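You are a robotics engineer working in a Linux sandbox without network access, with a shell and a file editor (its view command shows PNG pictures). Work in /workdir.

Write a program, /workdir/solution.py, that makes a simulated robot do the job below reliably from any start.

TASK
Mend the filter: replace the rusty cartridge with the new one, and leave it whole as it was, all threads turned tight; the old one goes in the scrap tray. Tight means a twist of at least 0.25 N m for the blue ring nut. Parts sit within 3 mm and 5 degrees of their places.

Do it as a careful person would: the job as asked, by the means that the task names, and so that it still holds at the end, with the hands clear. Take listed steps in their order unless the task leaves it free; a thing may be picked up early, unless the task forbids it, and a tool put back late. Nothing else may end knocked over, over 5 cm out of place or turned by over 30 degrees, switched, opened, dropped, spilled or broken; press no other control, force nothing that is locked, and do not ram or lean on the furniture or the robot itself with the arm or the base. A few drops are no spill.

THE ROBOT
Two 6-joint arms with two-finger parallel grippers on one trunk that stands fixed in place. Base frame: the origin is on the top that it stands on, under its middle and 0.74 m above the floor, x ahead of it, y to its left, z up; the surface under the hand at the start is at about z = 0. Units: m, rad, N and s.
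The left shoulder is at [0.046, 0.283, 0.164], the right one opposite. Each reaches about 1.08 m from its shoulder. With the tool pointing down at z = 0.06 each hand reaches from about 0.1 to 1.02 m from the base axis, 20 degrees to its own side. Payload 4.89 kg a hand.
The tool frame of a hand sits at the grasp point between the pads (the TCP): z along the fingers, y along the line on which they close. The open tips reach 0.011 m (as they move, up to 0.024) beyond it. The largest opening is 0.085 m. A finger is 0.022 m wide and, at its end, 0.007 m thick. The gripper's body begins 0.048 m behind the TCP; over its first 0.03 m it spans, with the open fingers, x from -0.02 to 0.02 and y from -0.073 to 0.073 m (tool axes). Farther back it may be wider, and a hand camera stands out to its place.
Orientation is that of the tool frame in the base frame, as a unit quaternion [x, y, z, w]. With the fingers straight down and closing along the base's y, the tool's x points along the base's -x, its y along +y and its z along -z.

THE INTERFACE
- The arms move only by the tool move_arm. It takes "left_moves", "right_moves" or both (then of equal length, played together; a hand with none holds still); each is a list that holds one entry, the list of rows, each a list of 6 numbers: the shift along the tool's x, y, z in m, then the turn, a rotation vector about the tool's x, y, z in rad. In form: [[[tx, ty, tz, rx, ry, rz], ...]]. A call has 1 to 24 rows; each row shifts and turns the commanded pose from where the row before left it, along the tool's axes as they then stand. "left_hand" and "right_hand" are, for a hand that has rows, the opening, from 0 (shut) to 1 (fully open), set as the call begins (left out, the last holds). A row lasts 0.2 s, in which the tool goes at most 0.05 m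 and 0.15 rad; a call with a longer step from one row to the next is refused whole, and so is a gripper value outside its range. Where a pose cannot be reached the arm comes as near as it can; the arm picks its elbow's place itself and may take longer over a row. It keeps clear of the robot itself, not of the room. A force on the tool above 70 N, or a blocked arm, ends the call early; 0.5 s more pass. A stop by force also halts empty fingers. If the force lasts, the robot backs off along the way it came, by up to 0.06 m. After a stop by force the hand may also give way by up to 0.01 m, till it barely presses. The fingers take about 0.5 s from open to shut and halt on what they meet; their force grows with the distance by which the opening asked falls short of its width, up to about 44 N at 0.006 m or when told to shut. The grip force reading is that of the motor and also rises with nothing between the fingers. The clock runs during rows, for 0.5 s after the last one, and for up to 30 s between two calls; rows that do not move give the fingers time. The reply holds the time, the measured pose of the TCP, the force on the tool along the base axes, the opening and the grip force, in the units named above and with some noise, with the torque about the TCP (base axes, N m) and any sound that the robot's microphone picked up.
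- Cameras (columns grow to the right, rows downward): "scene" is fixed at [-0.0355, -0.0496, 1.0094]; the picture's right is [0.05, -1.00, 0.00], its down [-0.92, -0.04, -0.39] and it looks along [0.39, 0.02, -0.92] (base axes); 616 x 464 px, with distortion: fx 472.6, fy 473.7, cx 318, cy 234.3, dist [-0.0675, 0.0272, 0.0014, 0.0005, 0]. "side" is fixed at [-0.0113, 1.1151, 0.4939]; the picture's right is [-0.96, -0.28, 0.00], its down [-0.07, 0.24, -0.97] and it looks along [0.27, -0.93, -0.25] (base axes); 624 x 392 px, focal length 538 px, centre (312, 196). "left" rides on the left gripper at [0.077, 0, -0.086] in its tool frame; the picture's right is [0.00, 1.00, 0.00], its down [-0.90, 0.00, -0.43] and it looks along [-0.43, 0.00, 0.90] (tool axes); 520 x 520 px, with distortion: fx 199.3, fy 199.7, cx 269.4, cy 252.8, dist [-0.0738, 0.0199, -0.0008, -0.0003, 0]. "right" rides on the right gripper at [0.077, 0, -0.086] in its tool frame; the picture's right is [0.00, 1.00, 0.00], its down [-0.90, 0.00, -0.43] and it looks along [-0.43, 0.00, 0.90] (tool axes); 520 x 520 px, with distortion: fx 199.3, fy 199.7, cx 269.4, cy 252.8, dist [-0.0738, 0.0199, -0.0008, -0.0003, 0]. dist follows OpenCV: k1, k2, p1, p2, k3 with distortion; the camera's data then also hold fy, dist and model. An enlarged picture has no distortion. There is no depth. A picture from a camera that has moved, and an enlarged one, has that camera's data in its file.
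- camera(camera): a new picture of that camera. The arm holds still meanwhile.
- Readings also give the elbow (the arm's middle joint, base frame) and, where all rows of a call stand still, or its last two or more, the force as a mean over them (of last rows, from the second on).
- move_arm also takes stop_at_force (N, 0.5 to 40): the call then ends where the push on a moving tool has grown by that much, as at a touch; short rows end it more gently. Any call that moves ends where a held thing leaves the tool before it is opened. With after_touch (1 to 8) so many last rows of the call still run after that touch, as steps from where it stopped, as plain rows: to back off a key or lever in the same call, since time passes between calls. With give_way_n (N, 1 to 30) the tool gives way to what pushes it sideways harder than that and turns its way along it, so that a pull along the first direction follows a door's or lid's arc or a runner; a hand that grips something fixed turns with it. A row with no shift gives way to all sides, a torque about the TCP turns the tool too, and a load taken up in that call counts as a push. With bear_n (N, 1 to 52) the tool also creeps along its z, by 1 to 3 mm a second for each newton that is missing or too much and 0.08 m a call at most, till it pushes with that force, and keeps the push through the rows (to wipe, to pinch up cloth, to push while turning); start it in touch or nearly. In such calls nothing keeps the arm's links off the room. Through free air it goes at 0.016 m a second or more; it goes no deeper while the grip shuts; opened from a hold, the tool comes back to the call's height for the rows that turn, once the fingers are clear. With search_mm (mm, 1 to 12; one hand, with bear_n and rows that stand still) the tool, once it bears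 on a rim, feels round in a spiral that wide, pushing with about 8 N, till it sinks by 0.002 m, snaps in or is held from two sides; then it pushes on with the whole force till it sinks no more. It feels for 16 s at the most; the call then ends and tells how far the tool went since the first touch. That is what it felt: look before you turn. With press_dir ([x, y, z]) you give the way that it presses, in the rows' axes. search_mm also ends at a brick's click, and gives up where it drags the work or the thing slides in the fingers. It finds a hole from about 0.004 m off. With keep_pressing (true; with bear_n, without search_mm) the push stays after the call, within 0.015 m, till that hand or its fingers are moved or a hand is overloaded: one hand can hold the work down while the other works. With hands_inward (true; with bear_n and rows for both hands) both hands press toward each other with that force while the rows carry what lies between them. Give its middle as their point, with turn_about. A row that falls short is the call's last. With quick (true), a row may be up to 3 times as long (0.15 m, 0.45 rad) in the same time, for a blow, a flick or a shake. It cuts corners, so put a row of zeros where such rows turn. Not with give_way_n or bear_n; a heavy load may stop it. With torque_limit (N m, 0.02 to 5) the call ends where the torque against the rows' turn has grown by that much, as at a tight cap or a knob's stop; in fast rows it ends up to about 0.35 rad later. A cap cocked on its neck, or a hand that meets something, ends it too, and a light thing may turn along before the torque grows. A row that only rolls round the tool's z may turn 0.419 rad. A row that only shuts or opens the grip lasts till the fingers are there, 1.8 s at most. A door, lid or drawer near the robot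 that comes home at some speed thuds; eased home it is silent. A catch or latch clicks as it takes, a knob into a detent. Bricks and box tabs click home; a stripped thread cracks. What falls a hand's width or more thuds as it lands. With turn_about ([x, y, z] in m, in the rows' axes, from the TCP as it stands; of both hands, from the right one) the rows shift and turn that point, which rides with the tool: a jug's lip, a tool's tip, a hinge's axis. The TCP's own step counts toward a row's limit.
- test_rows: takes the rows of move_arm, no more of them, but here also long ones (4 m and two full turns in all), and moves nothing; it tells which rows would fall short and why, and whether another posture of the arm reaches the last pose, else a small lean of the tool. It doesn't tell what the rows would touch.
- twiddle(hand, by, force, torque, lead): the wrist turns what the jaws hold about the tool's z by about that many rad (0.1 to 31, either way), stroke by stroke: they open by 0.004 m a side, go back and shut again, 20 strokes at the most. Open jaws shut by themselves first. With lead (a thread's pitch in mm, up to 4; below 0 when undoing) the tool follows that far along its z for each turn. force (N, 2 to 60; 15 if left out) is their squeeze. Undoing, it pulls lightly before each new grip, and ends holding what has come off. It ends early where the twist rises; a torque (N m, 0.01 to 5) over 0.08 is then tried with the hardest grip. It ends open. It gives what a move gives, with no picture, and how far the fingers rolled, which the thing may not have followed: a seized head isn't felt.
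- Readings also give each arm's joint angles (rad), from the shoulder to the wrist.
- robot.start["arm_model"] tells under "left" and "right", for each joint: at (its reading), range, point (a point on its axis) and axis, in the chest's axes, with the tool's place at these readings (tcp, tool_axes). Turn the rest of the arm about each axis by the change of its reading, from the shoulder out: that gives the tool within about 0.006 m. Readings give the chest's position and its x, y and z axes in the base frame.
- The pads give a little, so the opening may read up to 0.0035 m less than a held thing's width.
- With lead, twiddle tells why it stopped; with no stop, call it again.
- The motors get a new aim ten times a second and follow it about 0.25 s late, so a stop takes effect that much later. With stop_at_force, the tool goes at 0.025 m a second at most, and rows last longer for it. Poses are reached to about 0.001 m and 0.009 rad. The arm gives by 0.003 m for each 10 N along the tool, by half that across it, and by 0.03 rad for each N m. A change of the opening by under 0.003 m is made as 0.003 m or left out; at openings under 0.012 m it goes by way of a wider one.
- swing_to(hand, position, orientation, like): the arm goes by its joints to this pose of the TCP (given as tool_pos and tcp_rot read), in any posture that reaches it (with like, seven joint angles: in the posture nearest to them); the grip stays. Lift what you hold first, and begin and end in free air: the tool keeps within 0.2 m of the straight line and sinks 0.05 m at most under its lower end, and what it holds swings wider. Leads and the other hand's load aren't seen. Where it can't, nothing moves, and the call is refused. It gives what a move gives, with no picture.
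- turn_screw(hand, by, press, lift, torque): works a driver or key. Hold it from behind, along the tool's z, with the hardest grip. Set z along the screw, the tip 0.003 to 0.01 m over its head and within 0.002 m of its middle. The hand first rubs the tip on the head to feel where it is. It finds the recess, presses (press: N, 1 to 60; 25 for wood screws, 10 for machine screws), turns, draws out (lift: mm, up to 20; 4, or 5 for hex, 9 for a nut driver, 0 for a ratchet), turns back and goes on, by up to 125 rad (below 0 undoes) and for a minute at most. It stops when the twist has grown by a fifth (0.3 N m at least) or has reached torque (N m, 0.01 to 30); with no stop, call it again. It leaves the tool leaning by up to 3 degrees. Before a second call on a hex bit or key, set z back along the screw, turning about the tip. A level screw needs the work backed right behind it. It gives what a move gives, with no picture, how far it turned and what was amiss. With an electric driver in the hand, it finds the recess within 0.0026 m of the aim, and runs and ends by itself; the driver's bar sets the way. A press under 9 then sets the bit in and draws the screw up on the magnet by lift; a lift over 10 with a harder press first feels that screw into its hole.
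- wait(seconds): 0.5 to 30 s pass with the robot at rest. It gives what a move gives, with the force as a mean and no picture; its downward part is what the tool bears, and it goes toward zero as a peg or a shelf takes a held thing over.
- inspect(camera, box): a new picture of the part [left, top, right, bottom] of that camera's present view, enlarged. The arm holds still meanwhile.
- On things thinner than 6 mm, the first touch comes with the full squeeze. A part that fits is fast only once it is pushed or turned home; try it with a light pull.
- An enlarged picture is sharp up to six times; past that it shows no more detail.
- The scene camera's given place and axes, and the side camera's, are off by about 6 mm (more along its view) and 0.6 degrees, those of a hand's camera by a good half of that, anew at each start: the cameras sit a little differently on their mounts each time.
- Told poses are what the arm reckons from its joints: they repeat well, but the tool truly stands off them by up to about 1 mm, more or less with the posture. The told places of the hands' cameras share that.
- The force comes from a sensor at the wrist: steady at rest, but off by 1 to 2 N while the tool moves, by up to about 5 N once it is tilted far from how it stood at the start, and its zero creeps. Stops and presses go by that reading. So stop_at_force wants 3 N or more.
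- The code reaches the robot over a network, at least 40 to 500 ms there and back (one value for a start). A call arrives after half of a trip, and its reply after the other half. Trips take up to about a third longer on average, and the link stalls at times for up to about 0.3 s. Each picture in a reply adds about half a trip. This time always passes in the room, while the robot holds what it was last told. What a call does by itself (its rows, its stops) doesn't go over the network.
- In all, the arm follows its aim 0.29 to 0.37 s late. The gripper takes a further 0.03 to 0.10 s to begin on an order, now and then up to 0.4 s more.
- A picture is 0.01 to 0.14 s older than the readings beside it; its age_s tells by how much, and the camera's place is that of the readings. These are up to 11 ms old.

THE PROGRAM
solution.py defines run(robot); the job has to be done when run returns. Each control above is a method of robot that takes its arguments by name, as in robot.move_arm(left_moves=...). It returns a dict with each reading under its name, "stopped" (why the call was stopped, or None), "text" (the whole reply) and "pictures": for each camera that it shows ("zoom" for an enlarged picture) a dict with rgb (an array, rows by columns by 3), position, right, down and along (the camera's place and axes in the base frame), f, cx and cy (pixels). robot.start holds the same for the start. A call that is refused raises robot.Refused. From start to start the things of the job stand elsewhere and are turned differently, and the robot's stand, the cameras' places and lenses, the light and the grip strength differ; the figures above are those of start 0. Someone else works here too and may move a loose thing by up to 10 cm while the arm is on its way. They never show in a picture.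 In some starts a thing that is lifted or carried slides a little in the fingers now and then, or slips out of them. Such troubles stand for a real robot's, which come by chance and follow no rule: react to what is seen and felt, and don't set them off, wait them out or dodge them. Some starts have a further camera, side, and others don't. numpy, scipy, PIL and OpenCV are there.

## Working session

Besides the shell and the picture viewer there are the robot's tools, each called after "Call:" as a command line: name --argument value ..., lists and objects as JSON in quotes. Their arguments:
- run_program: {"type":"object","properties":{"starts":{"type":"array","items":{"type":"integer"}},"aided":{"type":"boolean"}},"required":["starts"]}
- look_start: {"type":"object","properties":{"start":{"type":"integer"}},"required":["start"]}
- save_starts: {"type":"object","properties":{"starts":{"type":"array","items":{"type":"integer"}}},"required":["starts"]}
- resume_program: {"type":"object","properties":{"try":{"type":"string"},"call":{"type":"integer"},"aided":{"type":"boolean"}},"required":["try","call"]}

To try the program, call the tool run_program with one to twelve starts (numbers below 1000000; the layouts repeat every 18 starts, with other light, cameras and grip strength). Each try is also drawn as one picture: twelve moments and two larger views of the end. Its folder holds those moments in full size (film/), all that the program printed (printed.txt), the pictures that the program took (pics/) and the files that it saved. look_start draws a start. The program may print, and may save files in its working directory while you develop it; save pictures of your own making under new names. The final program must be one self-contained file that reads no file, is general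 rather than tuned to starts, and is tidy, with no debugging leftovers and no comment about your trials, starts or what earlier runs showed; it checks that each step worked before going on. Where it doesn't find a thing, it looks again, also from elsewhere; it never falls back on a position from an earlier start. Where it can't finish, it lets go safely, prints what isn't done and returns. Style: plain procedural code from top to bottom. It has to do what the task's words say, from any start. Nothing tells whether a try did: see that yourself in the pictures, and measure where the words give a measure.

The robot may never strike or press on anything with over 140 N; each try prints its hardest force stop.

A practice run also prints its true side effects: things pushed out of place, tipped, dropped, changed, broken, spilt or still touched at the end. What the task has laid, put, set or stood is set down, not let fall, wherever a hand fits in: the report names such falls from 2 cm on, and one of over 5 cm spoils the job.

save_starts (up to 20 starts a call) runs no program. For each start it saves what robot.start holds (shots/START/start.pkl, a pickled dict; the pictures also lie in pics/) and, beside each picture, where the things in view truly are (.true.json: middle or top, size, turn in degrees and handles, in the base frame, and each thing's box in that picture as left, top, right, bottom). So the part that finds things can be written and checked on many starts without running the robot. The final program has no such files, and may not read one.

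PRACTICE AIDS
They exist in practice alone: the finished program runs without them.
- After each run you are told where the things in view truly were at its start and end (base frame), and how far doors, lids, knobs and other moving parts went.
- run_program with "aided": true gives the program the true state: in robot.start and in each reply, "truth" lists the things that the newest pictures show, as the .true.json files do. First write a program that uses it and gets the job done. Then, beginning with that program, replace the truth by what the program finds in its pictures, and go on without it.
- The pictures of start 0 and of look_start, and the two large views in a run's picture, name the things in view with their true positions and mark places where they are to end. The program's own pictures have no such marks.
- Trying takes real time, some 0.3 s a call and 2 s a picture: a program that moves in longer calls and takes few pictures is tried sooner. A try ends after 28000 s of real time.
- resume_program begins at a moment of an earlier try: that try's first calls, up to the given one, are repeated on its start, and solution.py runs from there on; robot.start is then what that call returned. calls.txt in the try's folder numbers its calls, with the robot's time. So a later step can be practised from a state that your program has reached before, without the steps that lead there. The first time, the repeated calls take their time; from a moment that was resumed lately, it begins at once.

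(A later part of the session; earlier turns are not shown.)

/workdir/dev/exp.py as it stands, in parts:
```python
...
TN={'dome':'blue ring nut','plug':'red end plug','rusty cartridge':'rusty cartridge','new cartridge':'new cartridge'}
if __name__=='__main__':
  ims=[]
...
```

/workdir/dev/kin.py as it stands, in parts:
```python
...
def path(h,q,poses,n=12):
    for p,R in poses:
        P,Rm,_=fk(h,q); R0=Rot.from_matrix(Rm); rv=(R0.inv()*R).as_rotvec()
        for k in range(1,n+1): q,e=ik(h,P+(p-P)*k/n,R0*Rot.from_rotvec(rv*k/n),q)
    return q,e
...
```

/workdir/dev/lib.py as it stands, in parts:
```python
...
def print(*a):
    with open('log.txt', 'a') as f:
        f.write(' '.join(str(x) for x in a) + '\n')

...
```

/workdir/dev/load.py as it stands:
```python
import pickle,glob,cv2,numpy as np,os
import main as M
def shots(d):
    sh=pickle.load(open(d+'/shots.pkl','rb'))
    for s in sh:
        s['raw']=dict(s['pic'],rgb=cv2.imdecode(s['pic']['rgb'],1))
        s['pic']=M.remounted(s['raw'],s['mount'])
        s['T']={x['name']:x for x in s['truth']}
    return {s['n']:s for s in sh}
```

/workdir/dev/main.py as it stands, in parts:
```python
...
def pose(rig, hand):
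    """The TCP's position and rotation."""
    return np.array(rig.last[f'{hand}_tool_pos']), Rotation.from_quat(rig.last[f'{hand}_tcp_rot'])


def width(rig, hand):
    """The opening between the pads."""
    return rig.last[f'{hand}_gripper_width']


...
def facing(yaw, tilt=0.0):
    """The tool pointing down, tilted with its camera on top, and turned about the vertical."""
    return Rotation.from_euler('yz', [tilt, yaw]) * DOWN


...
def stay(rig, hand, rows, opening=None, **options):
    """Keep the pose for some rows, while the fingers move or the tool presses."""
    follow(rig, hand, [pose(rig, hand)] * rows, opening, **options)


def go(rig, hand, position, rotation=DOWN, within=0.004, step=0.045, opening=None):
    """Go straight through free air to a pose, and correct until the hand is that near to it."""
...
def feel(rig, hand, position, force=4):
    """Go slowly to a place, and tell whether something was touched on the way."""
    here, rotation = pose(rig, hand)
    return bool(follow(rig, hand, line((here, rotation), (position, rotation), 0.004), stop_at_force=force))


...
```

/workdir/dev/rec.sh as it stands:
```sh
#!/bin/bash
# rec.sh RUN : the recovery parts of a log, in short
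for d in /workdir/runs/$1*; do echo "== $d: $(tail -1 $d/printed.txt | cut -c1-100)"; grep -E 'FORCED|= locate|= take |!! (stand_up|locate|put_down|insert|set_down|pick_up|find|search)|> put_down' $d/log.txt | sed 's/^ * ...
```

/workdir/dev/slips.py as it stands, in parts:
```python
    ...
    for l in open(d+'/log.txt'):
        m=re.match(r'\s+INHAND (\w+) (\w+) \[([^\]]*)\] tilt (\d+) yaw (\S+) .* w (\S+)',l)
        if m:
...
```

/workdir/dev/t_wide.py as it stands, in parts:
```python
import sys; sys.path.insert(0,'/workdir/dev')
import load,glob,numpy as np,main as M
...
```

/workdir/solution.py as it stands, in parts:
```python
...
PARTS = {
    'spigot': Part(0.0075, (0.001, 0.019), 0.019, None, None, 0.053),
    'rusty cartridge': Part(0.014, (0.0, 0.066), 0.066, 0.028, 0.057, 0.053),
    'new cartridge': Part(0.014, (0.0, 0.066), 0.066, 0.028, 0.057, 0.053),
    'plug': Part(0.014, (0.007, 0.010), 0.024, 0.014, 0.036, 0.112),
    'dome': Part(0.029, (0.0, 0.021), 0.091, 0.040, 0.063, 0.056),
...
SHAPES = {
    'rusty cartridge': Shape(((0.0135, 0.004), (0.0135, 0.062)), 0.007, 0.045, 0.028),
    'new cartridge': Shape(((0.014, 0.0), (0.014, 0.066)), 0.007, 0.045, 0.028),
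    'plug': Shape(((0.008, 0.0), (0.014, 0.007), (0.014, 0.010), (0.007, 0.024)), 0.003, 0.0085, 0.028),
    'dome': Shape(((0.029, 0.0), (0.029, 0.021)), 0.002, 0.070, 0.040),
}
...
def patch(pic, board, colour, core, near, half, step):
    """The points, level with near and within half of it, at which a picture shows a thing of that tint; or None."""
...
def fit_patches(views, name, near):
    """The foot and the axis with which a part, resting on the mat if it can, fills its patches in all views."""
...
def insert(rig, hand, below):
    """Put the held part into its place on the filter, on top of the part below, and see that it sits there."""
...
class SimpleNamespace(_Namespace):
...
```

```bash
cd /workdir && dev/rec.sh 024 150 | awk '/^== /{p=($0 ~ /start(42|43|46|47)/)} p'
```

```text
== /workdir/runs/024_start42: Trouble: the new cartridge was not gripped
FORCED SLIDE dome False
FORCED DROP plug False 0.042
!! set_down ('the plug slipped out of the fingers')
= locate right plug -> ([0.337 0.016 0.035], [0.507 -0.188 -0.840])
= take right plug [0.341 0.015 0.028] 0.028 [0.507 -0.188 -0.840] -0.349 -> False
!! stand_up ('there is no room to grip the plug')
= locate right plug -> ([0.336 0.015 0.035], [0.560 -0.028 -0.827])
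= take right plug [0.341 0.015 0.028] 0.028 [0.560 -0.028 -0.827] -0.349 -> True
> put_down right [0.455 -0.279 0.012] R[0.0 70.0 -80.2]
= locate right plug -> ([0.457 -0.263 0.028], [0.082 -0.891 -0.445])
= take right plug [0.458 -0.271 0.024] 0.028 [0.082 -0.891 -0.445] -0.349 -> True
> put_down right [0.455 -0.279 0.012] R[0.0 70.0 -80.2]
= locate right plug -> ([0.453 -0.272 0.012], [up])
FORCED DROP rusty False 0.052
= locate right rusty -> ([0.279 -0.031 0.034], [-0.954 -0.255 -0.151])
= take right rusty [0.236 -0.043 0.027] 0.028 [-0.954 -0.255 -0.151] 0.000 -> True
> put_down right [0.305 -0.221 0.012] R[0.0 0.0 0.0]
= locate right rusty -> ([0.281 -0.223 0.025], [0.992 0.016 0.120])
FORCED DROP new True 0.094
!! insert ('the new slipped out of the fingers')
= locate left new -> ([0.296 0.104 0.025], [0.852 0.522 -0.000])
!! stand_up ('the new was not gripped')
= locate left new -> ([0.464 0.156 0.025], [-0.969 0.244 -0.000])
= take left new [0.420 0.167 0.025] 0.028 [-0.969 0.244 -0.000] -0.349 -> True
> put_down left [0.419 0.245 0.012] R[-0.0 70.0 80.2]
= locate left new -> ([0.416 0.234 0.012], [up])
== /workdir/runs/024_start43: Not done: fit the new cartridge; fit the plug; fit the dome; screw the ring nut tight
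FORCED SLIDE dome False
FORCED DROP new True 0.093
!! insert ('the new slipped out of the fingers')
= locate left new -> ([0.207 0.138 0.012], [up])
= take left new [0.207 0.138 0.054] 0.028 [-0.382 0.923 0.000] -> True
> put_down left [0.369 0.295 0.012] R[0.0 0.0 80.2]
= locate left new -> ([0.370 0.293 0.012], [up])
!! insert ('the new slipped out of the fingers')
= locate left new -> ([0.267 -0.172 0.012], [up])
= take left new [0.267 -0.172 0.054] 0.028 [1.000 0.000 0.000] -> True
> put_down left [0.369 0.294 0.012] R[0.0 0.0 80.2]
= locate left new -> ([0.299 0.154 0.012], [up])
= take left new [0.299 0.154 0.054] 0.028 [0.382 0.923 0.000] -> True
> put_down left [0.369 0.294 0.012] R[0.0 0.0 80.2]
= locate left new -> ([0.379 0.272 0.040], [-0.212 0.463 0.860])
!! stand_up ('the new was not gripped')
= locate left new -> ([0.380 0.272 0.040], [-0.205 0.460 0.863])
!! stand_up ('the new was not gripped')
= locate left new -> ([0.371 0.290 0.038], [up])
!! stand_up ('the new was not gripped')
== /workdir/runs/024_start46: Not done: fit the plug; fit the dome; screw the ring nut tight
FORCED DROP plug False 0.062
!! set_down ('the plug slipped out of the fingers')
= locate right plug -> ([0.359 0.072 0.012], [up])
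= take right plug [0.359 0.072 0.033] 0.014 [0.980 0.195 0.000] -> True
> put_down right [0.454 -0.229 0.012] R[0.0 0.0 -80.2]
= locate right plug -> ([0.452 -0.228 0.012], [up])
FORCED DROP new True 0.032
!! insert ('the new slipped out of the fingers')
= locate left new -> ([0.315 -0.170 0.012], [up])
= take left new [0.315 -0.170 0.054] 0.028 [1.000 0.000 0.000] -> True
> put_down left [0.419 0.294 0.012] R[0.0 0.0 80.2]
= locate left new -> ([0.301 0.230 0.025], [-0.847 0.530 0.000])
= take left new [0.263 0.254 0.025] 0.028 [-0.847 0.530 0.000] -0.349 -> False
= take left new [0.273 0.247 0.025] 0.066 [0.530 0.847 -0.000] -> True
> put_down left [0.419 0.294 0.012] R[0.0 0.0 80.2]
= locate left new -> ([0.452 0.287 0.088], [-0.985 0.167 0.036])
= take left new [0.408 0.294 0.089] 0.028 [-0.985 0.167 0.036] -0.312 -> True
> put_down left [0.419 0.294 0.012] R[-0.0 70.0 80.2]
= locate left new -> ([0.402 0.216 0.025], [0.251 0.967 -0.000])
= take left new [0.413 0.260 0.025] 0.028 [0.251 0.967 -0.000] -0.349 -> True
> put_down left [0.419 0.294 0.012] R[-0.0 70.0 80.2]
= locate left new -> ([0.418 0.280 0.012], [up])
FORCED DROP plug True 0.004
!! insert ('the plug slipped out of the fingers')
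= locate right plug -> ([0.299 0.056 0.134], [-0.207 -0.263 -0.942])
= take right plug [0.297 0.053 0.126] 0.028 [-0.707 -0.707 0.000] -0.349 -> True
> put_down right [0.454 -0.229 0.012] R[0.0 70.0 -80.2]
= locate right plug -> ([0.435 -0.210 0.031], [0.366 -0.674 -0.640])
= take right plug [0.438 -0.215 0.025] 0.028 [0.366 -0.674 -0.640] -0.349 -> True
> put_down right [0.454 -0.229 0.012] R[0.0 70.0 -80.2]
= locate right plug -> ([0.452 -0.222 0.016], [-0.185 0.567 0.802])
= take right plug [0.450 -0.217 0.023] 0.028 [-0.185 0.567 0.802] 0.000 -> True
> put_down right [0.454 -0.229 0.012] R[0.0 36.6 -80.2]
= locate right plug -> ([0.454 -0.222 0.016], [-0.353 0.431 0.829])
= take right plug [0.451 -0.219 0.023] 0.028 [-0.353 0.431 0.829] 0.000 -> True
> put_down right [0.454 -0.229 0.012] R[0.0 33.9 -80.2]
= locate right plug -> ([0.465 -0.215 0.016], [-0.420 -0.357 0.833])
= take right plug [0.462 -0.218 0.023] 0.028 [-0.420 -0.357 0.833] 0.000 -> False
!! stand_up ('there is no room to grip the plug')
= locate right plug -> ([0.459 -0.224 0.016], [0.264 0.517 0.813])
= take right plug [0.461 -0.219 0.023] 0.028 [0.264 0.517 0.813] 0.000 -> True
> put_down right [0.454 -0.229 0.012] R[-0.0 35.5 -80.2]
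= locate right plug -> ([0.455 -0.219 0.015], [-0.487 0.310 0.816])
= take right plug [0.451 -0.216 0.022] 0.028 [-0.487 0.310 0.816] 0.000 -> False
!! stand_up ('there is no room to grip the plug')
= locate right plug -> ([0.454 -0.219 0.015], [-0.448 0.341 0.826])
= take right plug [0.451 -0.217 0.022] 0.028 [-0.448 0.341 0.826] 0.000 -> False
!! stand_up ('there is no room to grip the plug')
= locate right plug -> ([0.455 -0.219 0.016], [-0.488 0.305 0.817])
= take right plug [0.451 -0.216 0.023] 0.028 [-0.488 0.305 0.817] 0.000 -> False
!! stand_up ('there is no room to grip the plug')
== /workdir/runs/024_start47: Not done: take off the dome; take off the plug; put the rusty cartridge in the tray; fit the new car
FORCED DROP dome False 0.008
!! set_down ('the dome slipped out of the fingers')
= locate right dome -> ([0.311 0.000 0.046], [0.905 -0.397 -0.149])
= take right dome [0.374 -0.027 0.036] 0.040 [0.905 -0.397 -0.149] -0.349 -> False
!! stand_up ('there is no room to grip the dome')
= locate right dome -> ([0.312 0.000 0.046], [0.906 -0.394 -0.149])
= take right dome [0.376 -0.027 0.036] 0.040 [0.906 -0.394 -0.149] -0.349 -> False
!! stand_up ('there is no room to grip the dome')
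= locate right dome -> ([0.314 -0.001 0.046], [0.901 -0.406 -0.149])
= take right dome [0.377 -0.029 0.036] 0.040 [0.901 -0.406 -0.149] -0.349 -> False
!! stand_up ('there is no room to grip the dome')
= locate right dome -> ([0.314 -0.001 0.046], [0.893 -0.423 -0.149])
= take right dome [0.377 -0.030 0.036] 0.040 [0.893 -0.423 -0.149] -0.349 -> False
!! stand_up ('there is no room to grip the dome')
```

```bash
cd /workdir && dev/rec.sh 024 150 | awk '/^== /{p=($0 !~ /start(42|43|46|47)/)} p'
```

```text
== /workdir/runs/024_start44: Trouble: the plug slipped out of the fingers
FORCED DROP new True 0.104
!! insert ('the new slipped out of the fingers')
= locate left new -> ([0.275 0.106 0.012], [up])
= take left new [0.275 0.106 0.054] 0.028 [-0.195 0.980 0.000] -> True
> put_down left [0.418 0.245 0.012] R[0.0 0.0 80.2]
= locate left new -> ([0.417 0.245 0.012], [up])
FORCED DROP plug True 0.095
!! insert ('the plug slipped out of the fingers')
= locate right plug -> ([0.392 0.028 0.016], [0.050 0.606 0.793])
= take right plug [0.392 0.033 0.022] 0.028 [0.050 0.606 0.793] 0.000 -> True
> put_down right [0.450 -0.289 0.012] R[0.0 37.5 -80.2]
= locate right plug -> ([0.449 -0.282 0.012], [up])
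== /workdir/runs/024_start45: Trouble: the new cartridge slipped out of the fingers
FORCED DROP dome False 0.086
!! set_down ('the dome slipped out of the fingers')
= locate right dome -> ([0.387 -0.077 0.046], [0.820 -0.552 -0.149])
= take right dome [0.444 -0.116 0.036] 0.040 [0.820 -0.552 -0.149] -0.349 -> True
> put_down right [0.429 -0.125 0.012] R[0.0 70.0 -80.2]
= locate right dome -> ([0.429 -0.117 0.005], [up])
FORCED DROP plug False 0.097
!! set_down ('the plug slipped out of the fingers')
= locate right plug -> ([0.387 0.041 0.010], [up])
= take right plug [0.387 0.041 0.031] 0.014 [0.923 0.382 0.000] -> True
> put_down right [0.449 -0.290 0.012] R[0.0 0.0 -80.2]
= locate right plug -> ([0.449 -0.291 0.010], [up])
FORCED DROP rusty False 0.018
= locate right rusty -> ([0.238 -0.138 0.024], [0.638 0.769 -0.000])
= take right rusty [0.267 -0.103 0.024] 0.028 [0.638 0.769 -0.000] 0.000 -> True
> put_down right [0.305 -0.221 0.012] R[0.0 0.0 0.0]
= locate right rusty -> ([0.286 -0.222 0.024], [0.987 -0.028 0.153])
FORCED DROP new True 0.075
!! insert ('the new slipped out of the fingers')
= locate left new -> ([0.274 0.075 0.012], [up])
= take left new [0.274 0.075 0.054] 0.028 [-0.382 0.923 0.000] -> True
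> put_down left [0.419 0.245 0.012] R[0.0 0.0 80.2]
= locate left new -> ([0.419 0.246 0.012], [up])
== /workdir/runs/024_start48: Trouble: the new cartridge does not go into its place
FORCED SLIDE dome False
FORCED DROP rusty False 0.013
= locate right rusty -> ([0.224 -0.022 0.024], [-0.731 -0.681 0.000])
= take right rusty [0.191 -0.053 0.024] 0.028 [-0.731 -0.681 0.000] 0.000 -> True
> put_down right [0.307 -0.223 0.012] R[0.0 0.0 0.0]
= locate right rusty -> ([0.288 -0.227 0.024], [0.980 -0.021 0.194])
FORCED SLIDE new True
!! insert ('the new does not go into its place')
> put_down left [0.299 0.154 0.012] R[-0.0 -0.3 0.8]
= locate left new -> ([0.299 0.154 0.012], [up])
FORCED SLIDE dome True
== /workdir/runs/024_start49: Trouble: the right hand cannot reach [0.486 0.309 0.35 ]
!! set_down ('the dome slipped out of the fingers')
= locate right dome -> ([0.332 -0.117 0.046], [0.785 -0.601 -0.149])
= take right dome [0.387 -0.160 0.036] 0.040 [0.785 -0.601 -0.149] -0.349 -> True
> put_down right [0.385 -0.180 0.012] R[0.0 70.0 -80.2]
= locate right dome -> ([0.383 -0.171 0.010], [up])
FORCED DROP plug False 0.065
!! set_down ('the plug slipped out of the fingers')
= locate right plug -> ([0.310 -0.027 0.013], [up])
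= take right plug [0.310 -0.027 0.034] 0.014 [0.980 0.195 0.000] -> True
> put_down right [0.390 -0.355 0.012] R[0.0 0.0 -80.2]
= locate right plug -> ([0.388 -0.354 0.013], [up])
FORCED DROP rusty False 0.082
= locate right rusty -> ([0.252 -0.128 0.012], [up])
= take right rusty [0.252 -0.128 0.054] 0.028 [-0.707 -0.707 0.000] -> True
> put_down right [0.256 -0.270 0.012] R[0.0 0.0 0.0]
= locate right rusty -> ([0.259 -0.271 0.012], [up])
FORCED DROP plug True 0.028
!! insert ('the plug slipped out of the fingers')
!! locate ('the right hand cannot reach [0.493 0.334 0.25 ]')
!! locate ('the right hand cannot reach [0.489 0.328 0.3  ]')
!! locate ('the right hand cannot reach [0.487 0.324 0.3  ]')
!! locate ('the right hand cannot reach [0.525 0.321 0.3  ]')
== /workdir/runs/024_start50: Not done: fit the plug; fit the dome; screw the ring nut tight
FORCED DROP rusty False 0.09
= locate right rusty -> ([0.302 -0.085 0.012], [up])
= take right rusty [0.302 -0.085 0.054] 0.028 [0.923 -0.382 0.000] -> True
> put_down right [0.304 -0.223 0.012] R[0.0 0.0 0.0]
= locate right rusty -> ([0.308 -0.223 0.012], [up])
FORCED DROP plug True 0.009
!! insert ('the plug slipped out of the fingers')
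= locate right plug -> ([0.327 -0.049 0.016], [-0.031 -0.636 0.770])
= take right plug [0.327 -0.054 0.023] 0.028 [-0.031 -0.636 0.770] 0.000 -> False
!! stand_up ('there is no room to grip the plug')
= locate right plug -> ([0.327 -0.049 0.016], [-0.040 -0.619 0.783])
= take right plug [0.327 -0.054 0.023] 0.028 [-0.040 -0.619 0.783] 0.000 -> False
!! stand_up ('there is no room to grip the plug')
= locate right plug -> ([0.327 -0.048 0.016], [-0.033 -0.671 0.740])
= take right plug [0.327 -0.054 0.023] 0.028 [-0.033 -0.671 0.740] 0.000 -> False
!! stand_up ('there is no room to grip the plug')
= locate right plug -> ([0.327 -0.049 0.016], [-0.036 -0.628 0.777])
= take right plug [0.327 -0.054 0.023] 0.028 [-0.036 -0.628 0.777] 0.000 -> False
!! stand_up ('there is no room to grip the plug')
== /workdir/runs/024_start51: Not done: fit the new cartridge; fit the plug; fit the dome; screw the ring nut tight
FORCED SLIDE dome False
FORCED DROP new True 0.064
!! insert ('the new slipped out of the fingers')
= locate left new -> ([0.313 -0.218 0.012], [up])
= take left new [0.313 -0.218 0.054] 0.028 [0.980 0.195 0.000] -> True
> put_down left [0.418 0.244 0.012] R[0.0 0.0 80.2]
= locate left new -> ([0.249 0.081 0.021], [-0.861 0.507 0.000])
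= take left new [0.210 0.104 0.021] 0.028 [-0.861 0.507 0.000] -0.349 -> True
> put_down left [0.418 0.244 0.012] R[-0.0 70.0 80.2]
= locate left new -> ([0.401 0.163 0.025], [0.250 0.968 -0.000])
= take left new [0.413 0.206 0.025] 0.028 [0.250 0.968 -0.000] -0.349 -> True
> put_down left [0.418 0.244 0.012] R[-0.0 70.0 80.2]
= locate left new -> ([0.420 0.149 0.025], [-0.088 0.996 -0.000])
= take left new [0.416 0.193 0.025] 0.028 [-0.088 0.996 -0.000] -0.349 -> True
> put_down left [0.418 0.244 0.012] R[-0.0 70.0 80.2]
= locate left new -> ([0.414 0.231 0.012], [up])
!! pick_up ('the fingers met something beside the new')
= locate left new -> ([0.415 0.231 0.012], [up])
!! pick_up ('the fingers met something beside the new')
= locate left new -> ([0.414 0.231 0.012], [up])
!! pick_up ('the fingers met something beside the new')
= locate left new -> ([0.414 0.231 0.012], [up])
!! pick_up ('the fingers met something beside the new')
```

```bash
cd /workdir && f(){ sed 's/^ *//; s/ water .*//; s/{.camera[^}]*}//; s/brass [^;]*;//; s/scrap [^;]*;//; s/the commanded pose.*//' | cut -c1-${1:-230}; }; grep -B8 -m1 '!! set_down' runs/024_start49/log.txt | f; echo; grep -B9 '!! insert' runs/024_start43/log.txt | tail -10 | f; echo; awk '/> locate left/{c++} c==1' runs/024_start42/log.txt | grep -v 'spot\|fit_outline' | f 260 | head -34
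```

```text
#116 t235 r 4 [0.2497 -0.0461 0.1184] R[0.0 -0.5 0.0] F [0.1 0.4 0.1] Tz 0.01 w 0.04 gf 17.3 {'right_hand': 0.4} 
#117 t236 r 5 [0.2498 -0.0461 0.1334] R[0.0 -0.5 0.0] F [0.2 -0.4 0.6] Tz -0.03 w 0.04 gf 17.8 {'stop_at_force': 6} 
= pick_up right dome -> True
= free_spot dome (0.1300, -0.1200) -> [0.3802 -0.1654 0.0120]
> set_down right [0.3802 -0.1654 0.0120] 0.0250
#118 t238 r 5 [0.2494 -0.0464 0.2228] R[0.0 -0.5 0.0] F [0.2 0.1 -0.1] Tz -0.02 w 0.04 gf 17.9  
#119 t240 r 9 [0.3390 -0.1276 0.2230] R[0.3 0.1 0.1] F [-0.1 -0.2 0.9] Tz 0.0 w 0.034 gf 0.1  ['heard: thud', 'stopped in row 6 (right hand): the held thing left the tool; 
truth new [0.248, 0.223, 0.045] 0; red [0.25, -0.045, 0.124] 0; clear [0.368, -0.146, 0.037] 98; blue [0.34, -0.124, 0.041] 91; rusty [0.25, -0.045, 0.086] 0; 
!! set_down Failure('the dome slipped out of the fingers')

#228 t416 l 13 [0.3704 0.2935 0.0679] R[-0.3 0.0 0.0] F [0.8 0.6 -0.6] Tz 0.0 w 0.053 gf 0.0 {'stop_at_force': 6} 
#229 t417 l 2 [0.3705 0.2935 0.0692] R[0.2 -0.1 -0.0] F [0.6 0.5 -0.4] Tz 0.0 w 0.053 gf 0.1  
#230 t419 l 4 [0.3703 0.2943 0.0692] R[0.2 0.0 0.0] F [0.1 0.6 0.0] Tz -0.01 w 0.0279 gf 26.1 {'left_hand': 0.259} 
#231 t420 l 5 [0.3702 0.2944 0.0842] R[0.2 0.0 0.0] F [0.4 0.8 -0.8] Tz -0.01 w 0.0279 gf 25.8 {'stop_at_force': 6} 
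= pick_up left new cartridge -> True
> insert left spigot
#232 t422 l 4 [0.3697 0.2943 0.1542] R[0.2 0.0 0.0] F [-0.1 0.8 -1.2] Tz -0.02 w 0.0279 gf 25.9  
#233 t424 l 12 [0.2755 0.1044 0.1549] R[0.5 -0.1 -0.0] F [-0.1 0.3 -0.4] Tz -0.02 w 0.0207 gf 0.1  ['stopped in row 9 (left hand): the held thing left the tool; 
truth new [0.299, 0.154, 0.045] 1; red [0.39, 0.09, 0.024] 0; clear [0.381, -0.065, 0.058] 0; blue [0.38, -0.065, 0.023] 0; rusty [0.265, -0.173, 0.049] 0; 
!! insert Failure('the new cartridge slipped out of the fingers')

> locate left new cartridge
#329 t640 l 3 [0.2858 0.0739 0.3009] R[0.0 0.0 0.0] F [0.0 -1.1 -1.1] Tz -0.02 w 0.0377 gf 0.0  
#330 t641 l 2 [0.3260 0.0743 0.2993] R[0.0 0.1 0.0] F [-1.0 -2.2 -0.3] Tz 0.01 w 0.0851 gf 0.0 {'left_hand': 1.0} 
#331 camera  new [0.325, 0.121, 0.026] 90; red [0.441, 0.039, 0.024] 0; clear [0.431, -0.115, 0.058] 0; blue [0.43, -0.115, 0.023] 0; rusty [0.314, -0.221, 0.03] 90; 
> standing left new cartridge
#332 t643 l 3 [0.2983 0.0055 0.2998] R[0.0 0.0 -0.1] F [-0.6 -0.9 -1.0] Tz -0.01 w 0.0851 gf 0.0  
#333 t645 l 4 [0.2998 0.0062 0.1896] R[-0.0 0.1 -0.1] F [-1.1 -1.1 -0.4] Tz 0.0 w 0.0851 gf 0.0  
#334 inspect  new [0.325, 0.121, 0.026] 90; red [0.441, 0.039, 0.024] 0; clear [0.431, -0.115, 0.058] 0; blue [0.43, -0.115, 0.023] 0; rusty [0.314, -0.221, 0.03] 90; 
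#335 t647 l 2 [0.2805 0.0018 0.1899] R[0.0 0.0 0.0] F [-0.6 -1.4 -1.1] Tz 0.0 w 0.0851 gf 0.0  
#336 inspect  new [0.325, 0.121, 0.026] 90; red [0.441, 0.039, 0.024] 0; clear [0.431, -0.115, 0.058] 0; blue [0.43, -0.115, 0.023] 0; rusty [0.314, -0.221, 0.03] 90; 
#337 t649 l 3 [0.2804 0.0021 0.2496] R[0.0 0.0 0.0] F [-0.4 -1.2 -2.0] Tz 0.0 w 0.0851 gf 0.0  
#338 t650 l 4 [0.4007 0.0512 0.2510] R[-0.0 0.1 -0.1] F [0.0 -1.6 -1.0] Tz 0.0 w 0.0851 gf 0.0  
#339 inspect  new [0.325, 0.121, 0.026] 90; red [0.441, 0.039, 0.024] 0; clear [0.431, -0.115, 0.058] 0; blue [0.43, -0.115, 0.023] 0; rusty [0.314, -0.221, 0.03] 90; 
#340 t652 l 4 [0.3407 0.1210 0.2493] R[-0.0 -0.5 0.5] F [-0.5 -2.4 -1.5] Tz -0.02 w 0.0851 gf 0.1  
#341 inspect  new [0.325, 0.121, 0.026] 90; red [0.441, 0.039, 0.024] 0; clear [0.431, -0.115, 0.058] 0; blue [0.43, -0.115, 0.023] 0; rusty [0.314, -0.221, 0.03] 90; 
#342 t654 l 4 [0.4017 0.1908 0.2494] R[0.0 0.1 0.0] F [-0.7 -1.4 -0.8] Tz -0.01 w 0.0851 gf 0.0  
#343 inspect  new [0.325, 0.121, 0.026] 90; red [0.441, 0.039, 0.024] 0; clear [0.431, -0.115, 0.058] 0; blue [0.43, -0.115, 0.023] 0; rusty [0.314, -0.221, 0.03] 90; 
= fit_patches ((, ), (, ), (, )) new cartridge [0.3242 0.1212 0.0270] -> ([0.3523 0.1386 0.0257], [-0.8525 -0.5226 0.0000])
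= locate left new cartridge -> ([0.2961 0.1041 0.0257], [0.8525 0.5226 -0.0000])
> stand_up left new cartridge [0.2961 0.1041 0.0257] [0.8525 0.5226 -0.0000]
> take left new cartridge [0.3344 0.1276 0.0257] 0.0280 [0.8525 0.5226 -0.0000] -0.3491
#344 t659 l 11 [0.3382 0.1303 0.2507] R[0.2 0.1 -74.5] F [0.4 -1.4 -0.4] Tz -0.01 w 0.0462 gf 0.0 {'left_hand': 0.541} 
#345 t662 l 11 [0.3395 0.1303 0.2498] R[-0.1 -20.3 -148.3] F [-1.4 -1.8 -0.5] Tz -0.06 w 0.0462 gf 0.1  
#346 t663 l 3 [0.3385 0.1302 0.1701] R[0.1 -19.8 -148.3] F [-1.6 -1.1 -0.4] Tz 0.01 w 0.0462 gf 0.1  
#347 t669 l 24 [0.3380 0.1300 0.0757] R[0.1 -19.8 -148.3] F [-1.8 -2.4 0.1] Tz -0.04 w 0.0462 gf 0.2 {'stop_at_force': 4} 
#348 t672 l 10 [0.3373 0.1298 0.0405] R[0.1 -19.8 -148.3] F [-2.1 -1.8 0.0] Tz -0.01 w 0.0462 gf 0.1 {'stop_at_force': 4} 
#349 t674 l 4 [0.3373 0.1298 0.0405] R[0.1 -19.8 -148.8] F [-1.5 -1.9 -0.3] Tz -0.03 w 0.0226 gf 0.1 {'left_hand': 0.259} 
!! take Failure('the new cartridge was not gripped')
!! stand_up Failure('the new cartridge was not gripped')
!! recover Failure('the new cartridge was not gripped')
> let_go 
#350 t675 l 2 [0.3373 0.1298 0.0406] R[0.1 -19.8 -148.8] F [-1.5 -1.7 -0.5] Tz -0.03 w 0.0374 gf 0.1 {'left_hand': 0.442} 
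#351 t678 l 10 [0.3377 0.1303 0.2503] R[0.1 -19.8 -148.8] F [-2.3 -1.8 -1.4] Tz -0.03 w 0.0374 gf 0.1  
> recover left new cartridge
```

```bash
cd /workdir && awk '/> locate left/{c++} c==2' runs/024_start42/log.txt | grep -E 'camera|inspect' | sed 's/^ *//; s/{.camera[^}]*}//; s/; red.*//' | head -6; sed -n '345,353p' runs/024_start42/calls.txt | cut -c1-200; ls runs/024_start42 runs/024_start42/film | head -40
```

```text
#356 camera  new [0.432, 0.164, 0.026] 90
#359 inspect  new [0.432, 0.164, 0.026] 90
#361 inspect  new [0.432, 0.164, 0.026] 90
#364 inspect  new [0.432, 0.164, 0.026] 90
#366 inspect  new [0.432, 0.164, 0.026] 90
#368 inspect  new [0.432, 0.164, 0.026] 90
345 661.7 s move_arm
346 663.2 s move_arm
347 669.0 s move_arm
348 671.9 s move_arm
349 673.8 s move_arm
350 675.3 s move_arm
351 678.2 s move_arm
352 679.7 s move_arm
353 682.8 s move_arm
runs/024_start42:
calls.txt
film
film.png
log.txt
pics
printed.txt
shots.pkl
solution.py

runs/024_start42/film:
00_0s.png
01_34s.png
02_70s.png
03_125s.png
04_184s.png
05_269s.png
06_376s.png
07_523s.png
08_680s.png
09_842s.png
10_987s.png
11_1119s.png
```

```bash
cd /workdir && cat > dev/probe.py <<'EOF'


def run(robot):
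    rig = SimpleNamespace(robot=robot, last=robot.start, held=None)
    def show(tag):
        t = [x for x in rig.last['truth'] if x['name'] == 'new cartridge']
        print(tag, np.round(pose(rig, 'left')[0], 4), width(rig, 'left'), [(x['centre'], x['yaw']) for x in t])
    show('start')
    rotation = facing(np.radians(-148.5), -0.349)
    position = np.array([0.3344, 0.1276, 0.0257]) - rotation.apply([0, 0, 0.015])
    for z in (0.25,):
        go(rig, 'left', np.r_[position[:2], z], facing(np.radians(-74)), opening=0.046); show('half')
        go(rig, 'left', np.r_[position[:2], z], rotation); show('turned')
    for z in (0.17, 0.1, 0.07, 0.055, 0.048, position[2]):
        feel(rig, 'left', np.r_[position[:2], z]); show(z)
    for w in (0.036, 0.030, 0.022):
        stay(rig, 'left', 3, w); show(w)
EOF
cat dev/main.py dev/probe.py > solution.py
```

```text
(no output)
```

Call:
resume_program --try "024_start42" --call 343 --aided true

```text
start 42: the program ran to its end; ended at 684 s after 11 calls; force stops 0; side effects: none; picture: runs/025_start42/film.png
truly, at the start (base frame, m): new cartridge middle [0.269, 0.159, 0.045], turned -136.0 degrees; red end plug middle [0.3, 0.005, 0.124], turned -90.0 degrees; clear filter dome middle [0.3, 0.005, 0.1], turned -90.0 degrees; blue ring nut middle [0.3, 0.005, 0.058], turned -90.0 degrees; rusty cartridge middle [0.3, 0.005, 0.086], turned -90.0 degrees; scrap tray top [0.305, -0.22, 0.016], turned -90.0 degrees; water filter leaflet middle [0.622, 0.005, 0.133], turned -90.0 degrees; scrap tray middle [0.305, -0.22, 0.027], turned -90.0 degrees; water filter work board middle [0.35, 0.005, 0.011], turned -90.0 degrees; brass filter head middle [0.3, 0.005, 0.042], turned -90.0 degrees
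truly, at the end (base frame, m): new cartridge middle [0.432, 0.164, 0.026], turned -104.0 degrees; red end plug middle [0.441, 0.039, 0.024], turned 178.0 degrees; clear filter dome middle [0.431, -0.115, 0.058], turned -89.0 degrees; blue ring nut middle [0.43, -0.115, 0.023], turned -30.0 degrees; rusty cartridge middle [0.314, -0.221, 0.03], turned -90.0 degrees; scrap tray top [0.305, -0.22, 0.016], turned -90.0 degrees; water filter work board middle [0.35, 0.005, 0.011], turned -90.0 degrees; brass filter head middle [0.3, 0.005, 0.042], turned -89.0 degrees; water filter leaflet middle [0.622, 0.005, 0.133], turned -90.0 degrees; scrap tray middle [0.305, -0.22, 0.027], turned -90.0 degrees
start [0.4015 0.1908 0.2495] 0.0851 [([0.325, 0.121, 0.026], -59.0)]
half [0.3385 0.1302 0.2498] 0.0462 [([0.325, 0.121, 0.026], -59.0)]
turned [0.3385 0.1302 0.2501] 0.0462 [([0.325, 0.121, 0.026], -59.0)]
0.17 [0.3388 0.1301 0.1698] 0.0462 [([0.325, 0.121, 0.026], -59.0)]
0.1 [0.3384 0.1299 0.1013] 0.0462 [([0.325, 0.121, 0.026], -59.0)]
0.07 [0.3384 0.1297 0.0692] 0.0462 [([0.432, 0.164, 0.026], -104.0)]
0.055 [0.3388 0.1306 0.0547] 0.0462 [([0.432, 0.164, 0.026], -104.0)]
0.048 [0.3389 0.1297 0.0483] 0.0462 [([0.432, 0.164, 0.026], -104.0)]
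0.03979572711367051 [0.3387 0.1305 0.04  ] 0.0462 [([0.432, 0.164, 0.026], -104.0)]
0.036 [0.3387 0.1305 0.04  ] 0.0363 [([0.432, 0.164, 0.026], -104.0)]
0.03 [0.3387 0.1305 0.04  ] 0.0303 [([0.432, 0.164, 0.026], -104.0)]
0.022 [0.3387 0.1305 0.04  ] 0.0226 [([0.432, 0.164, 0.026], -104.0)]
```

```bash
cd /workdir/dev && cp main_v2.py ../solution.py && cat > t_fit.py <<'EOF'
import sys; sys.path.insert(0,'/workdir/dev')
import load,glob,re,numpy as np,main as M,pickle,os
np.set_printoptions(precision=3,suppress=True,linewidth=200)
TN={'dome':'blue ring nut','plug':'red end plug','rusty cartridge':'rusty cartridge','new cartridge':'new cartridge'}
def cases(pats,name):
  for pat in pats:
   for d in sorted(glob.glob('/workdir/runs/'+pat+'*')):
    L=open(d+'/log.txt').read().split('\n'); sh=None; ns=[]; last=None
    for l in L:
        m=re.match(r' *#(\d+) inspect',l)
        if m: ns.append(int(m.group(1)))
        m=re.match(r' *= fit_patches .*\) '+name+r' \[([^\]]*)\]',l)
        if m:
            sh=sh or load.shots(d)
            v=[sh[n] for n in ns[-3:]]; t=v[1]['T'].get(TN[name])
            if t is None or t['centre']==last: continue
            last=t['centre']
            yield d[-11:],v,np.array(m.group(1).split(),float),t
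if __name__=='__main__':
  name=sys.argv[1]
  for d,v,near,t in cases(sys.argv[2:],name):
    views=[(s['pic'],M.patch(s['pic'],s['board'],name,M.SHAPES[name].core,near,0.12,0.001)) for s in v]
    views=[x for x in views if x[1] is not None]
    foot,axis=M.fit_patches(views,name,near)
    mid=foot+axis*(0.0105 if name=='dome' else M.PARTS[name].height/2)
    print(d,v[0]['n'],len(views),'true',t['centre'],t['tilt'],'fit lean %.0f'%np.degrees(np.arccos(axis[2])),'err',np.round(1e3*(mid-t['centre']),1),axis)
EOF
python t_fit.py plug 021 024; python t_fit.py dome 021 024
```

```text
021_start38 146 3 true [0.373, -0.027, 0.024] 0 fit lean 18 err [ 1.1 -0.9 -0.9] [ 0.294 -0.079  0.953]
021_start38 174 3 true [0.454, -0.33, 0.024] 0 fit lean 16 err [ 0.7 -0.9  0.3] [ 0.24  -0.128  0.962]
021_start39 150 3 true [0.31, 0.071, 0.024] 0 fit lean 16 err [-0.2 -1.1  0. ] [ 0.235 -0.133  0.963]
021_start39 171 3 true [0.311, 0.071, 0.024] 0 fit lean 16 err [-0.8  0.7  1.1] [0.233 0.152 0.961]
021_start39 194 3 true [0.311, 0.07, 0.024] 0 fit lean 16 err [-0.2  0.6  0.2] [0.242 0.133 0.961]
021_start39 220 3 true [0.399, -0.234, 0.024] 0 fit lean 16 err [0.4 0.7 0.5] [0.244 0.129 0.961]
024_start42 148 3 true [0.342, 0.015, 0.033] 0 fit lean 147 err [ 1.7 -0.5 -7.2] [ 0.534 -0.14  -0.834]
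024_start42 198 3 true [0.458, -0.274, 0.023] 120 fit lean 116 err [ 0.7 -0.1  0.2] [ 0.093 -0.89  -0.446]
024_start42 228 3 true [0.455, -0.272, 0.024] 0 fit lean 19 err [ 1.1 -0.4 -0. ] [0.324 0.008 0.946]
024_start44 266 3 true [0.392, 0.036, 0.025] 43 fit lean 37 err [ 0.7 -0.2  0.6] [0.051 0.605 0.795]
024_start44 293 3 true [0.45, -0.282, 0.024] 0 fit lean 18 err [1.3 0.2 0.1] [0.299 0.062 0.952]
024_start45 207 3 true [0.388, 0.042, 0.024] 0 fit lean 20 err [ 2.2 -0.6 -2. ] [0.348 0.02  0.937]
024_start45 234 3 true [0.45, -0.29, 0.024] 0 fit lean 20 err [ 1.7 -0.7 -1.6] [ 0.34  -0.033  0.94 ]
024_start46 149 3 true [0.361, 0.071, 0.024] 0 fit lean 18 err [-0.1  1.1  0.4] [0.293 0.088 0.952]
024_start46 174 3 true [0.455, -0.229, 0.024] 0 fit lean 21 err [ 0.2  0.2 -0.3] [0.353 0.002 0.936]
024_start46 421 3 true [0.299, 0.054, 0.129] 31 fit lean 37 err [-1.2  0.3 -3.3] [0.407 0.434 0.804]
024_start46 448 3 true [0.44, -0.219, 0.023] 120 fit lean 130 err [-0.6  0.8  0.5] [ 0.371 -0.671 -0.642]
024_start46 477 3 true [0.451, -0.216, 0.025] 43 fit lean 37 err [-1.   0.1  1.1] [-0.192  0.564  0.803]
024_start46 502 3 true [0.451, -0.218, 0.025] 43 fit lean 34 err [-0.8  0.3  1.1] [-0.352  0.437  0.828]
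024_start46 527 3 true [0.463, -0.218, 0.025] 44 fit lean 35 err [-0.3 -0.1  0.7] [0.277 0.495 0.824]
024_start46 574 3 true [0.45, -0.216, 0.025] 43 fit lean 35 err [-0.4  0.2  0.6] [-0.45   0.346  0.823]
024_start49 200 3 true [0.312, -0.027, 0.024] 0 fit lean 20 err [1.2 0.  1.2] [0.339 0.027 0.94 ]
024_start49 225 3 true [0.389, -0.354, 0.024] 0 fit lean 20 err [ 2.  -0.3  0.8] [0.337 0.025 0.941]
024_start50 245 3 true [0.327, -0.057, 0.026] 54 fit lean 41 err [-0.1 -0.1 -0.2] [-0.027 -0.65   0.759]
021_start40 131 3 true [0.413, -0.043, 0.041] 92 fit lean 92 err [ 0.6  0.7 -0.6] [ 0.749 -0.662 -0.026]
021_start40 152 3 true [0.433, -0.059, 0.043] 118 fit lean 116 err [ 0.6  0.  -0.5] [ 0.672 -0.603 -0.431]
021_start40 180 3 true [0.445, -0.093, 0.023] 0 fit lean 180 err [ 0.9  0.6 -3.4] [ 0. -0. -1.]
024_start45 137 3 true [0.396, -0.083, 0.041] 90 fit lean 90 err [ 0.4 -1.1 -2.9] [ 0.829 -0.56   0.   ]
024_start45 166 3 true [0.429, -0.117, 0.023] 0 fit lean nan err [ 0.2 -0.2 -6.9] [ 0.  0. -1.]
024_start47 126 3 true [0.309, 0.002, 0.12] 39 fit lean 41 err [ 0.2 -0.6 -1.8] [ 0.603 -0.262  0.754]
024_start47 166 3 true [0.309, 0.002, 0.119] 39 fit lean 41 err [ 0.2 -0.8 -1.1] [ 0.599 -0.271  0.754]
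024_start49 127 3 true [0.34, -0.124, 0.041] 91 fit lean 90 err [ 1.  -0.5 -0.2] [-0.794  0.608 -0.   ]
024_start49 156 3 true [0.383, -0.171, 0.023] 0 fit lean 180 err [ 0.3  0.1 -2.4] [ 0.  0. -1.]/workdir/dev/t_fit.py:26: RuntimeWarning: invalid value encountered in arccos
  print(d,v[0]['n'],len(views),'true',t['centre'],t['tilt'],'fit lean %.0f'%np.degrees(np.arccos(axis[2])),'err',np.round(1e3*(mid-t['centre']),1),axis)
```

```bash
cd /workdir && awk '/#477 /{p=1} /#528 /{p=0} p' runs/024_start46/log.txt | grep -v 'spot\|fit_outline\|inspect\|camera' | sed 's/^ *//; s/new [^;]*;//; s/; clear.*//; s/\[.stopped.*/STOP/' | cut -c1-170 | sed -n '3,24p'; cd dev; cat > t_rim.py <<'EOF'
from t_fit import *
C=[(d,v,near,t,[(s['pic'],M.patch(s['pic'],s['board'],'plug',0.003,near,0.12,0.001)) for s in v]) for d,v,near,t in cases(['021','024'],'plug')]
for rims in [((0.008,0),(0.0135,0.007),(0.0135,0.010),(0.007,0.024)),((0.0075,0),(0.0132,0.0075),(0.0132,0.010),(0.0065,0.0235)),((0.007,0),(0.013,0.0075),(0.013,0.010),(0.006,0.0235))]:
    M.SHAPES['plug']=M.SHAPES['plug']._replace(rims=rims)
    out=[]
    for d,v,near,t,views in C:
        foot,axis=M.fit_patches(views,'plug',near)
        out.append('%d/%.0f(%.0f)'%(t['tilt'],np.degrees(np.arccos(np.clip(axis[2],-1,1))),1e3*((foot+0.012*axis)[2]-t['centre'][2])))
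    print(rims,' '.join(out))
EOF
python t_rim.py
```

```text
= fit_patches ((, ), (, ), (, )) plug [0.4494 -0.2169 0.0270] -> ([0.4523 -0.2228 0.0162], [-0.1856 0.5670 0.8026])
= locate right plug -> ([0.4523 -0.2228 0.0162], [-0.1856 0.5670 0.8026])
> stand_up right plug [0.4523 -0.2228 0.0162] [-0.1856 0.5670 0.8026]
> take right plug [0.4507 -0.2179 0.0231] 0.0280 [-0.1856 0.5670 0.8026] 0.0000
#482 t871 r 6 [0.4506 -0.2178 0.2498] R[0.1 -0.4 -36.0] F [0.3 0.4 0.7] Tz 0.02 w 0.0464 gf 0.1 {'right_hand': 0.541} 
#483 t873 r 6 [0.4512 -0.2183 0.2497] R[0.0 0.0 -71.9] F [-0.3 -0.2 0.4] Tz 0.03 w 0.0464 gf 0.0  
#484 t875 r 3 [0.4506 -0.2178 0.1702] R[0.0 0.0 -71.8] F [-0.3 0.4 0.2] Tz 0.02 w 0.0464 gf 0.0  
#485 t880 r 24 [0.4501 -0.2177 0.0744] R[0.0 0.0 -71.8] F [-0.5 0.1 0.2] Tz 0.02 w 0.0464 gf 0.1 {'stop_at_force': 4} 
#486 t883 r 10 [0.4502 -0.2178 0.0383] R[0.0 0.0 -71.8] F [-0.6 -0.4 1.4] Tz 0.03 w 0.0464 gf 0.1 {'stop_at_force': 4} 
#487 t885 r 4 [0.4501 -0.2178 0.0382] R[0.0 0.0 -71.8] F [-0.6 -0.6 1.5] Tz 0.04 w 0.0276 gf 18.0 {'right_hand': 0.259} 
#488 t886 r 5 [0.4500 -0.2178 0.0530] R[0.0 0.0 -71.8] F [-1.2 0.0 0.3] Tz -0.01 w 0.0276 gf 18.4 {'stop_at_force': 6} 
#489 t889 r 9 [0.4510 -0.2175 0.2504] R[0.0 0.0 -71.8] F [-0.3 0.2 0.5] Tz 0.03 w 0.0276 gf 17.8  
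#490 t891 r 6 [0.4510 -0.2175 0.2501] R[0.1 0.0 -36.2] F [0.1 0.2 -0.3] Tz 0.0 w 0.0276 gf 17.2  
#491 t893 r 6 [0.4511 -0.2174 0.2506] R[0.1 0.1 0.1] F [-0.1 0.0 0.0] Tz 0.02 w 0.0276 gf 18.1  
= take right plug [0.4507 -0.2179 0.0231] 0.0280 [-0.1856 0.5670 0.8026] 0.0000 -> True
> put_down right [0.4540 -0.2299 0.0120] R[0.0 36.6 -80.2]
#492 t896 r 12 [0.4537 -0.2301 0.2507] R[0.1 36.6 -79.9] F [-1.9 1.6 0.1] Tz -0.15 w 0.0276 gf 17.6  
#493 t898 r 6 [0.4542 -0.2300 0.1322] R[0.1 36.8 -80.3] F [-1.0 1.8 -0.3] Tz -0.04 w 0.0276 gf 17.4  
#494 t903 r 24 [0.4544 -0.2296 0.0583] R[-0.0 36.7 -80.4] F [-2.3 0.9 -0.3] Tz -0.19 w 0.0276 gf 17.6 {'stop_at_force': 4} STOP
truth  red [0.453, -0.221, 0.049] 11
> release right
#495 t905 r 3 [0.4544 -0.2296 0.0584] R[-0.0 36.7 -80.4] F [-2.4 0.9 -0.1] Tz -0.2 w 0.0484 gf 0.0 {'right_hand': 0.565} 
((0.008, 0), (0.0135, 0.007), (0.0135, 0.01), (0.007, 0.024)) 0/0(-1) 0/12(1) 0/0(-0) 0/10(1) 0/0(-0) 0/0(-0) 0/149(-7) 120/16(2) 0/9(0) 43/28(1) 0/0(-0) 0/13(-1) 0/13(-1) 0/13(1) 0/13(1) 31/162(-6) 120/14(2) 43/29(1) 43/32(1) 44/29(1) 43/31(1) 0/14(1) 0/13(1) 54/33(0)
((0.0075, 0), (0.0132, 0.0075), (0.0132, 0.01), (0.0065, 0.0235)) 0/0(-1) 0/0(-0) 0/0(-0) 0/0(-0) 0/0(-0) 0/0(-0) 0/161(-8) 120/133(1) 0/0(-0) 43/33(1) 0/0(-0) 0/0(-1) 0/0(-1) 0/0(-0) 0/0(-0) 31/165(-5) 120/133(1) 43/33(1) 43/34(1) 44/32(1) 43/32(1) 0/11(1) 0/8(1) 54/40(-0)
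((0.007, 0), (0.013, 0.0075), (0.013, 0.01), (0.006, 0.0235)) 0/0(-0) 0/0(-0) 0/0(-0) 0/2(0) 0/0(-0) 0/0(-0) 0/164(-8) 120/131(1) 0/0(-0) 43/35(1) 0/0(-0) 0/0(-1) 0/0(-1) 0/0(-0) 0/0(-0) 31/168(-5) 120/131(1) 43/34(1) 43/35(1) 44/34(1) 43/33(1) 0/8(1) 0/3(0) 54/43(-0)
```

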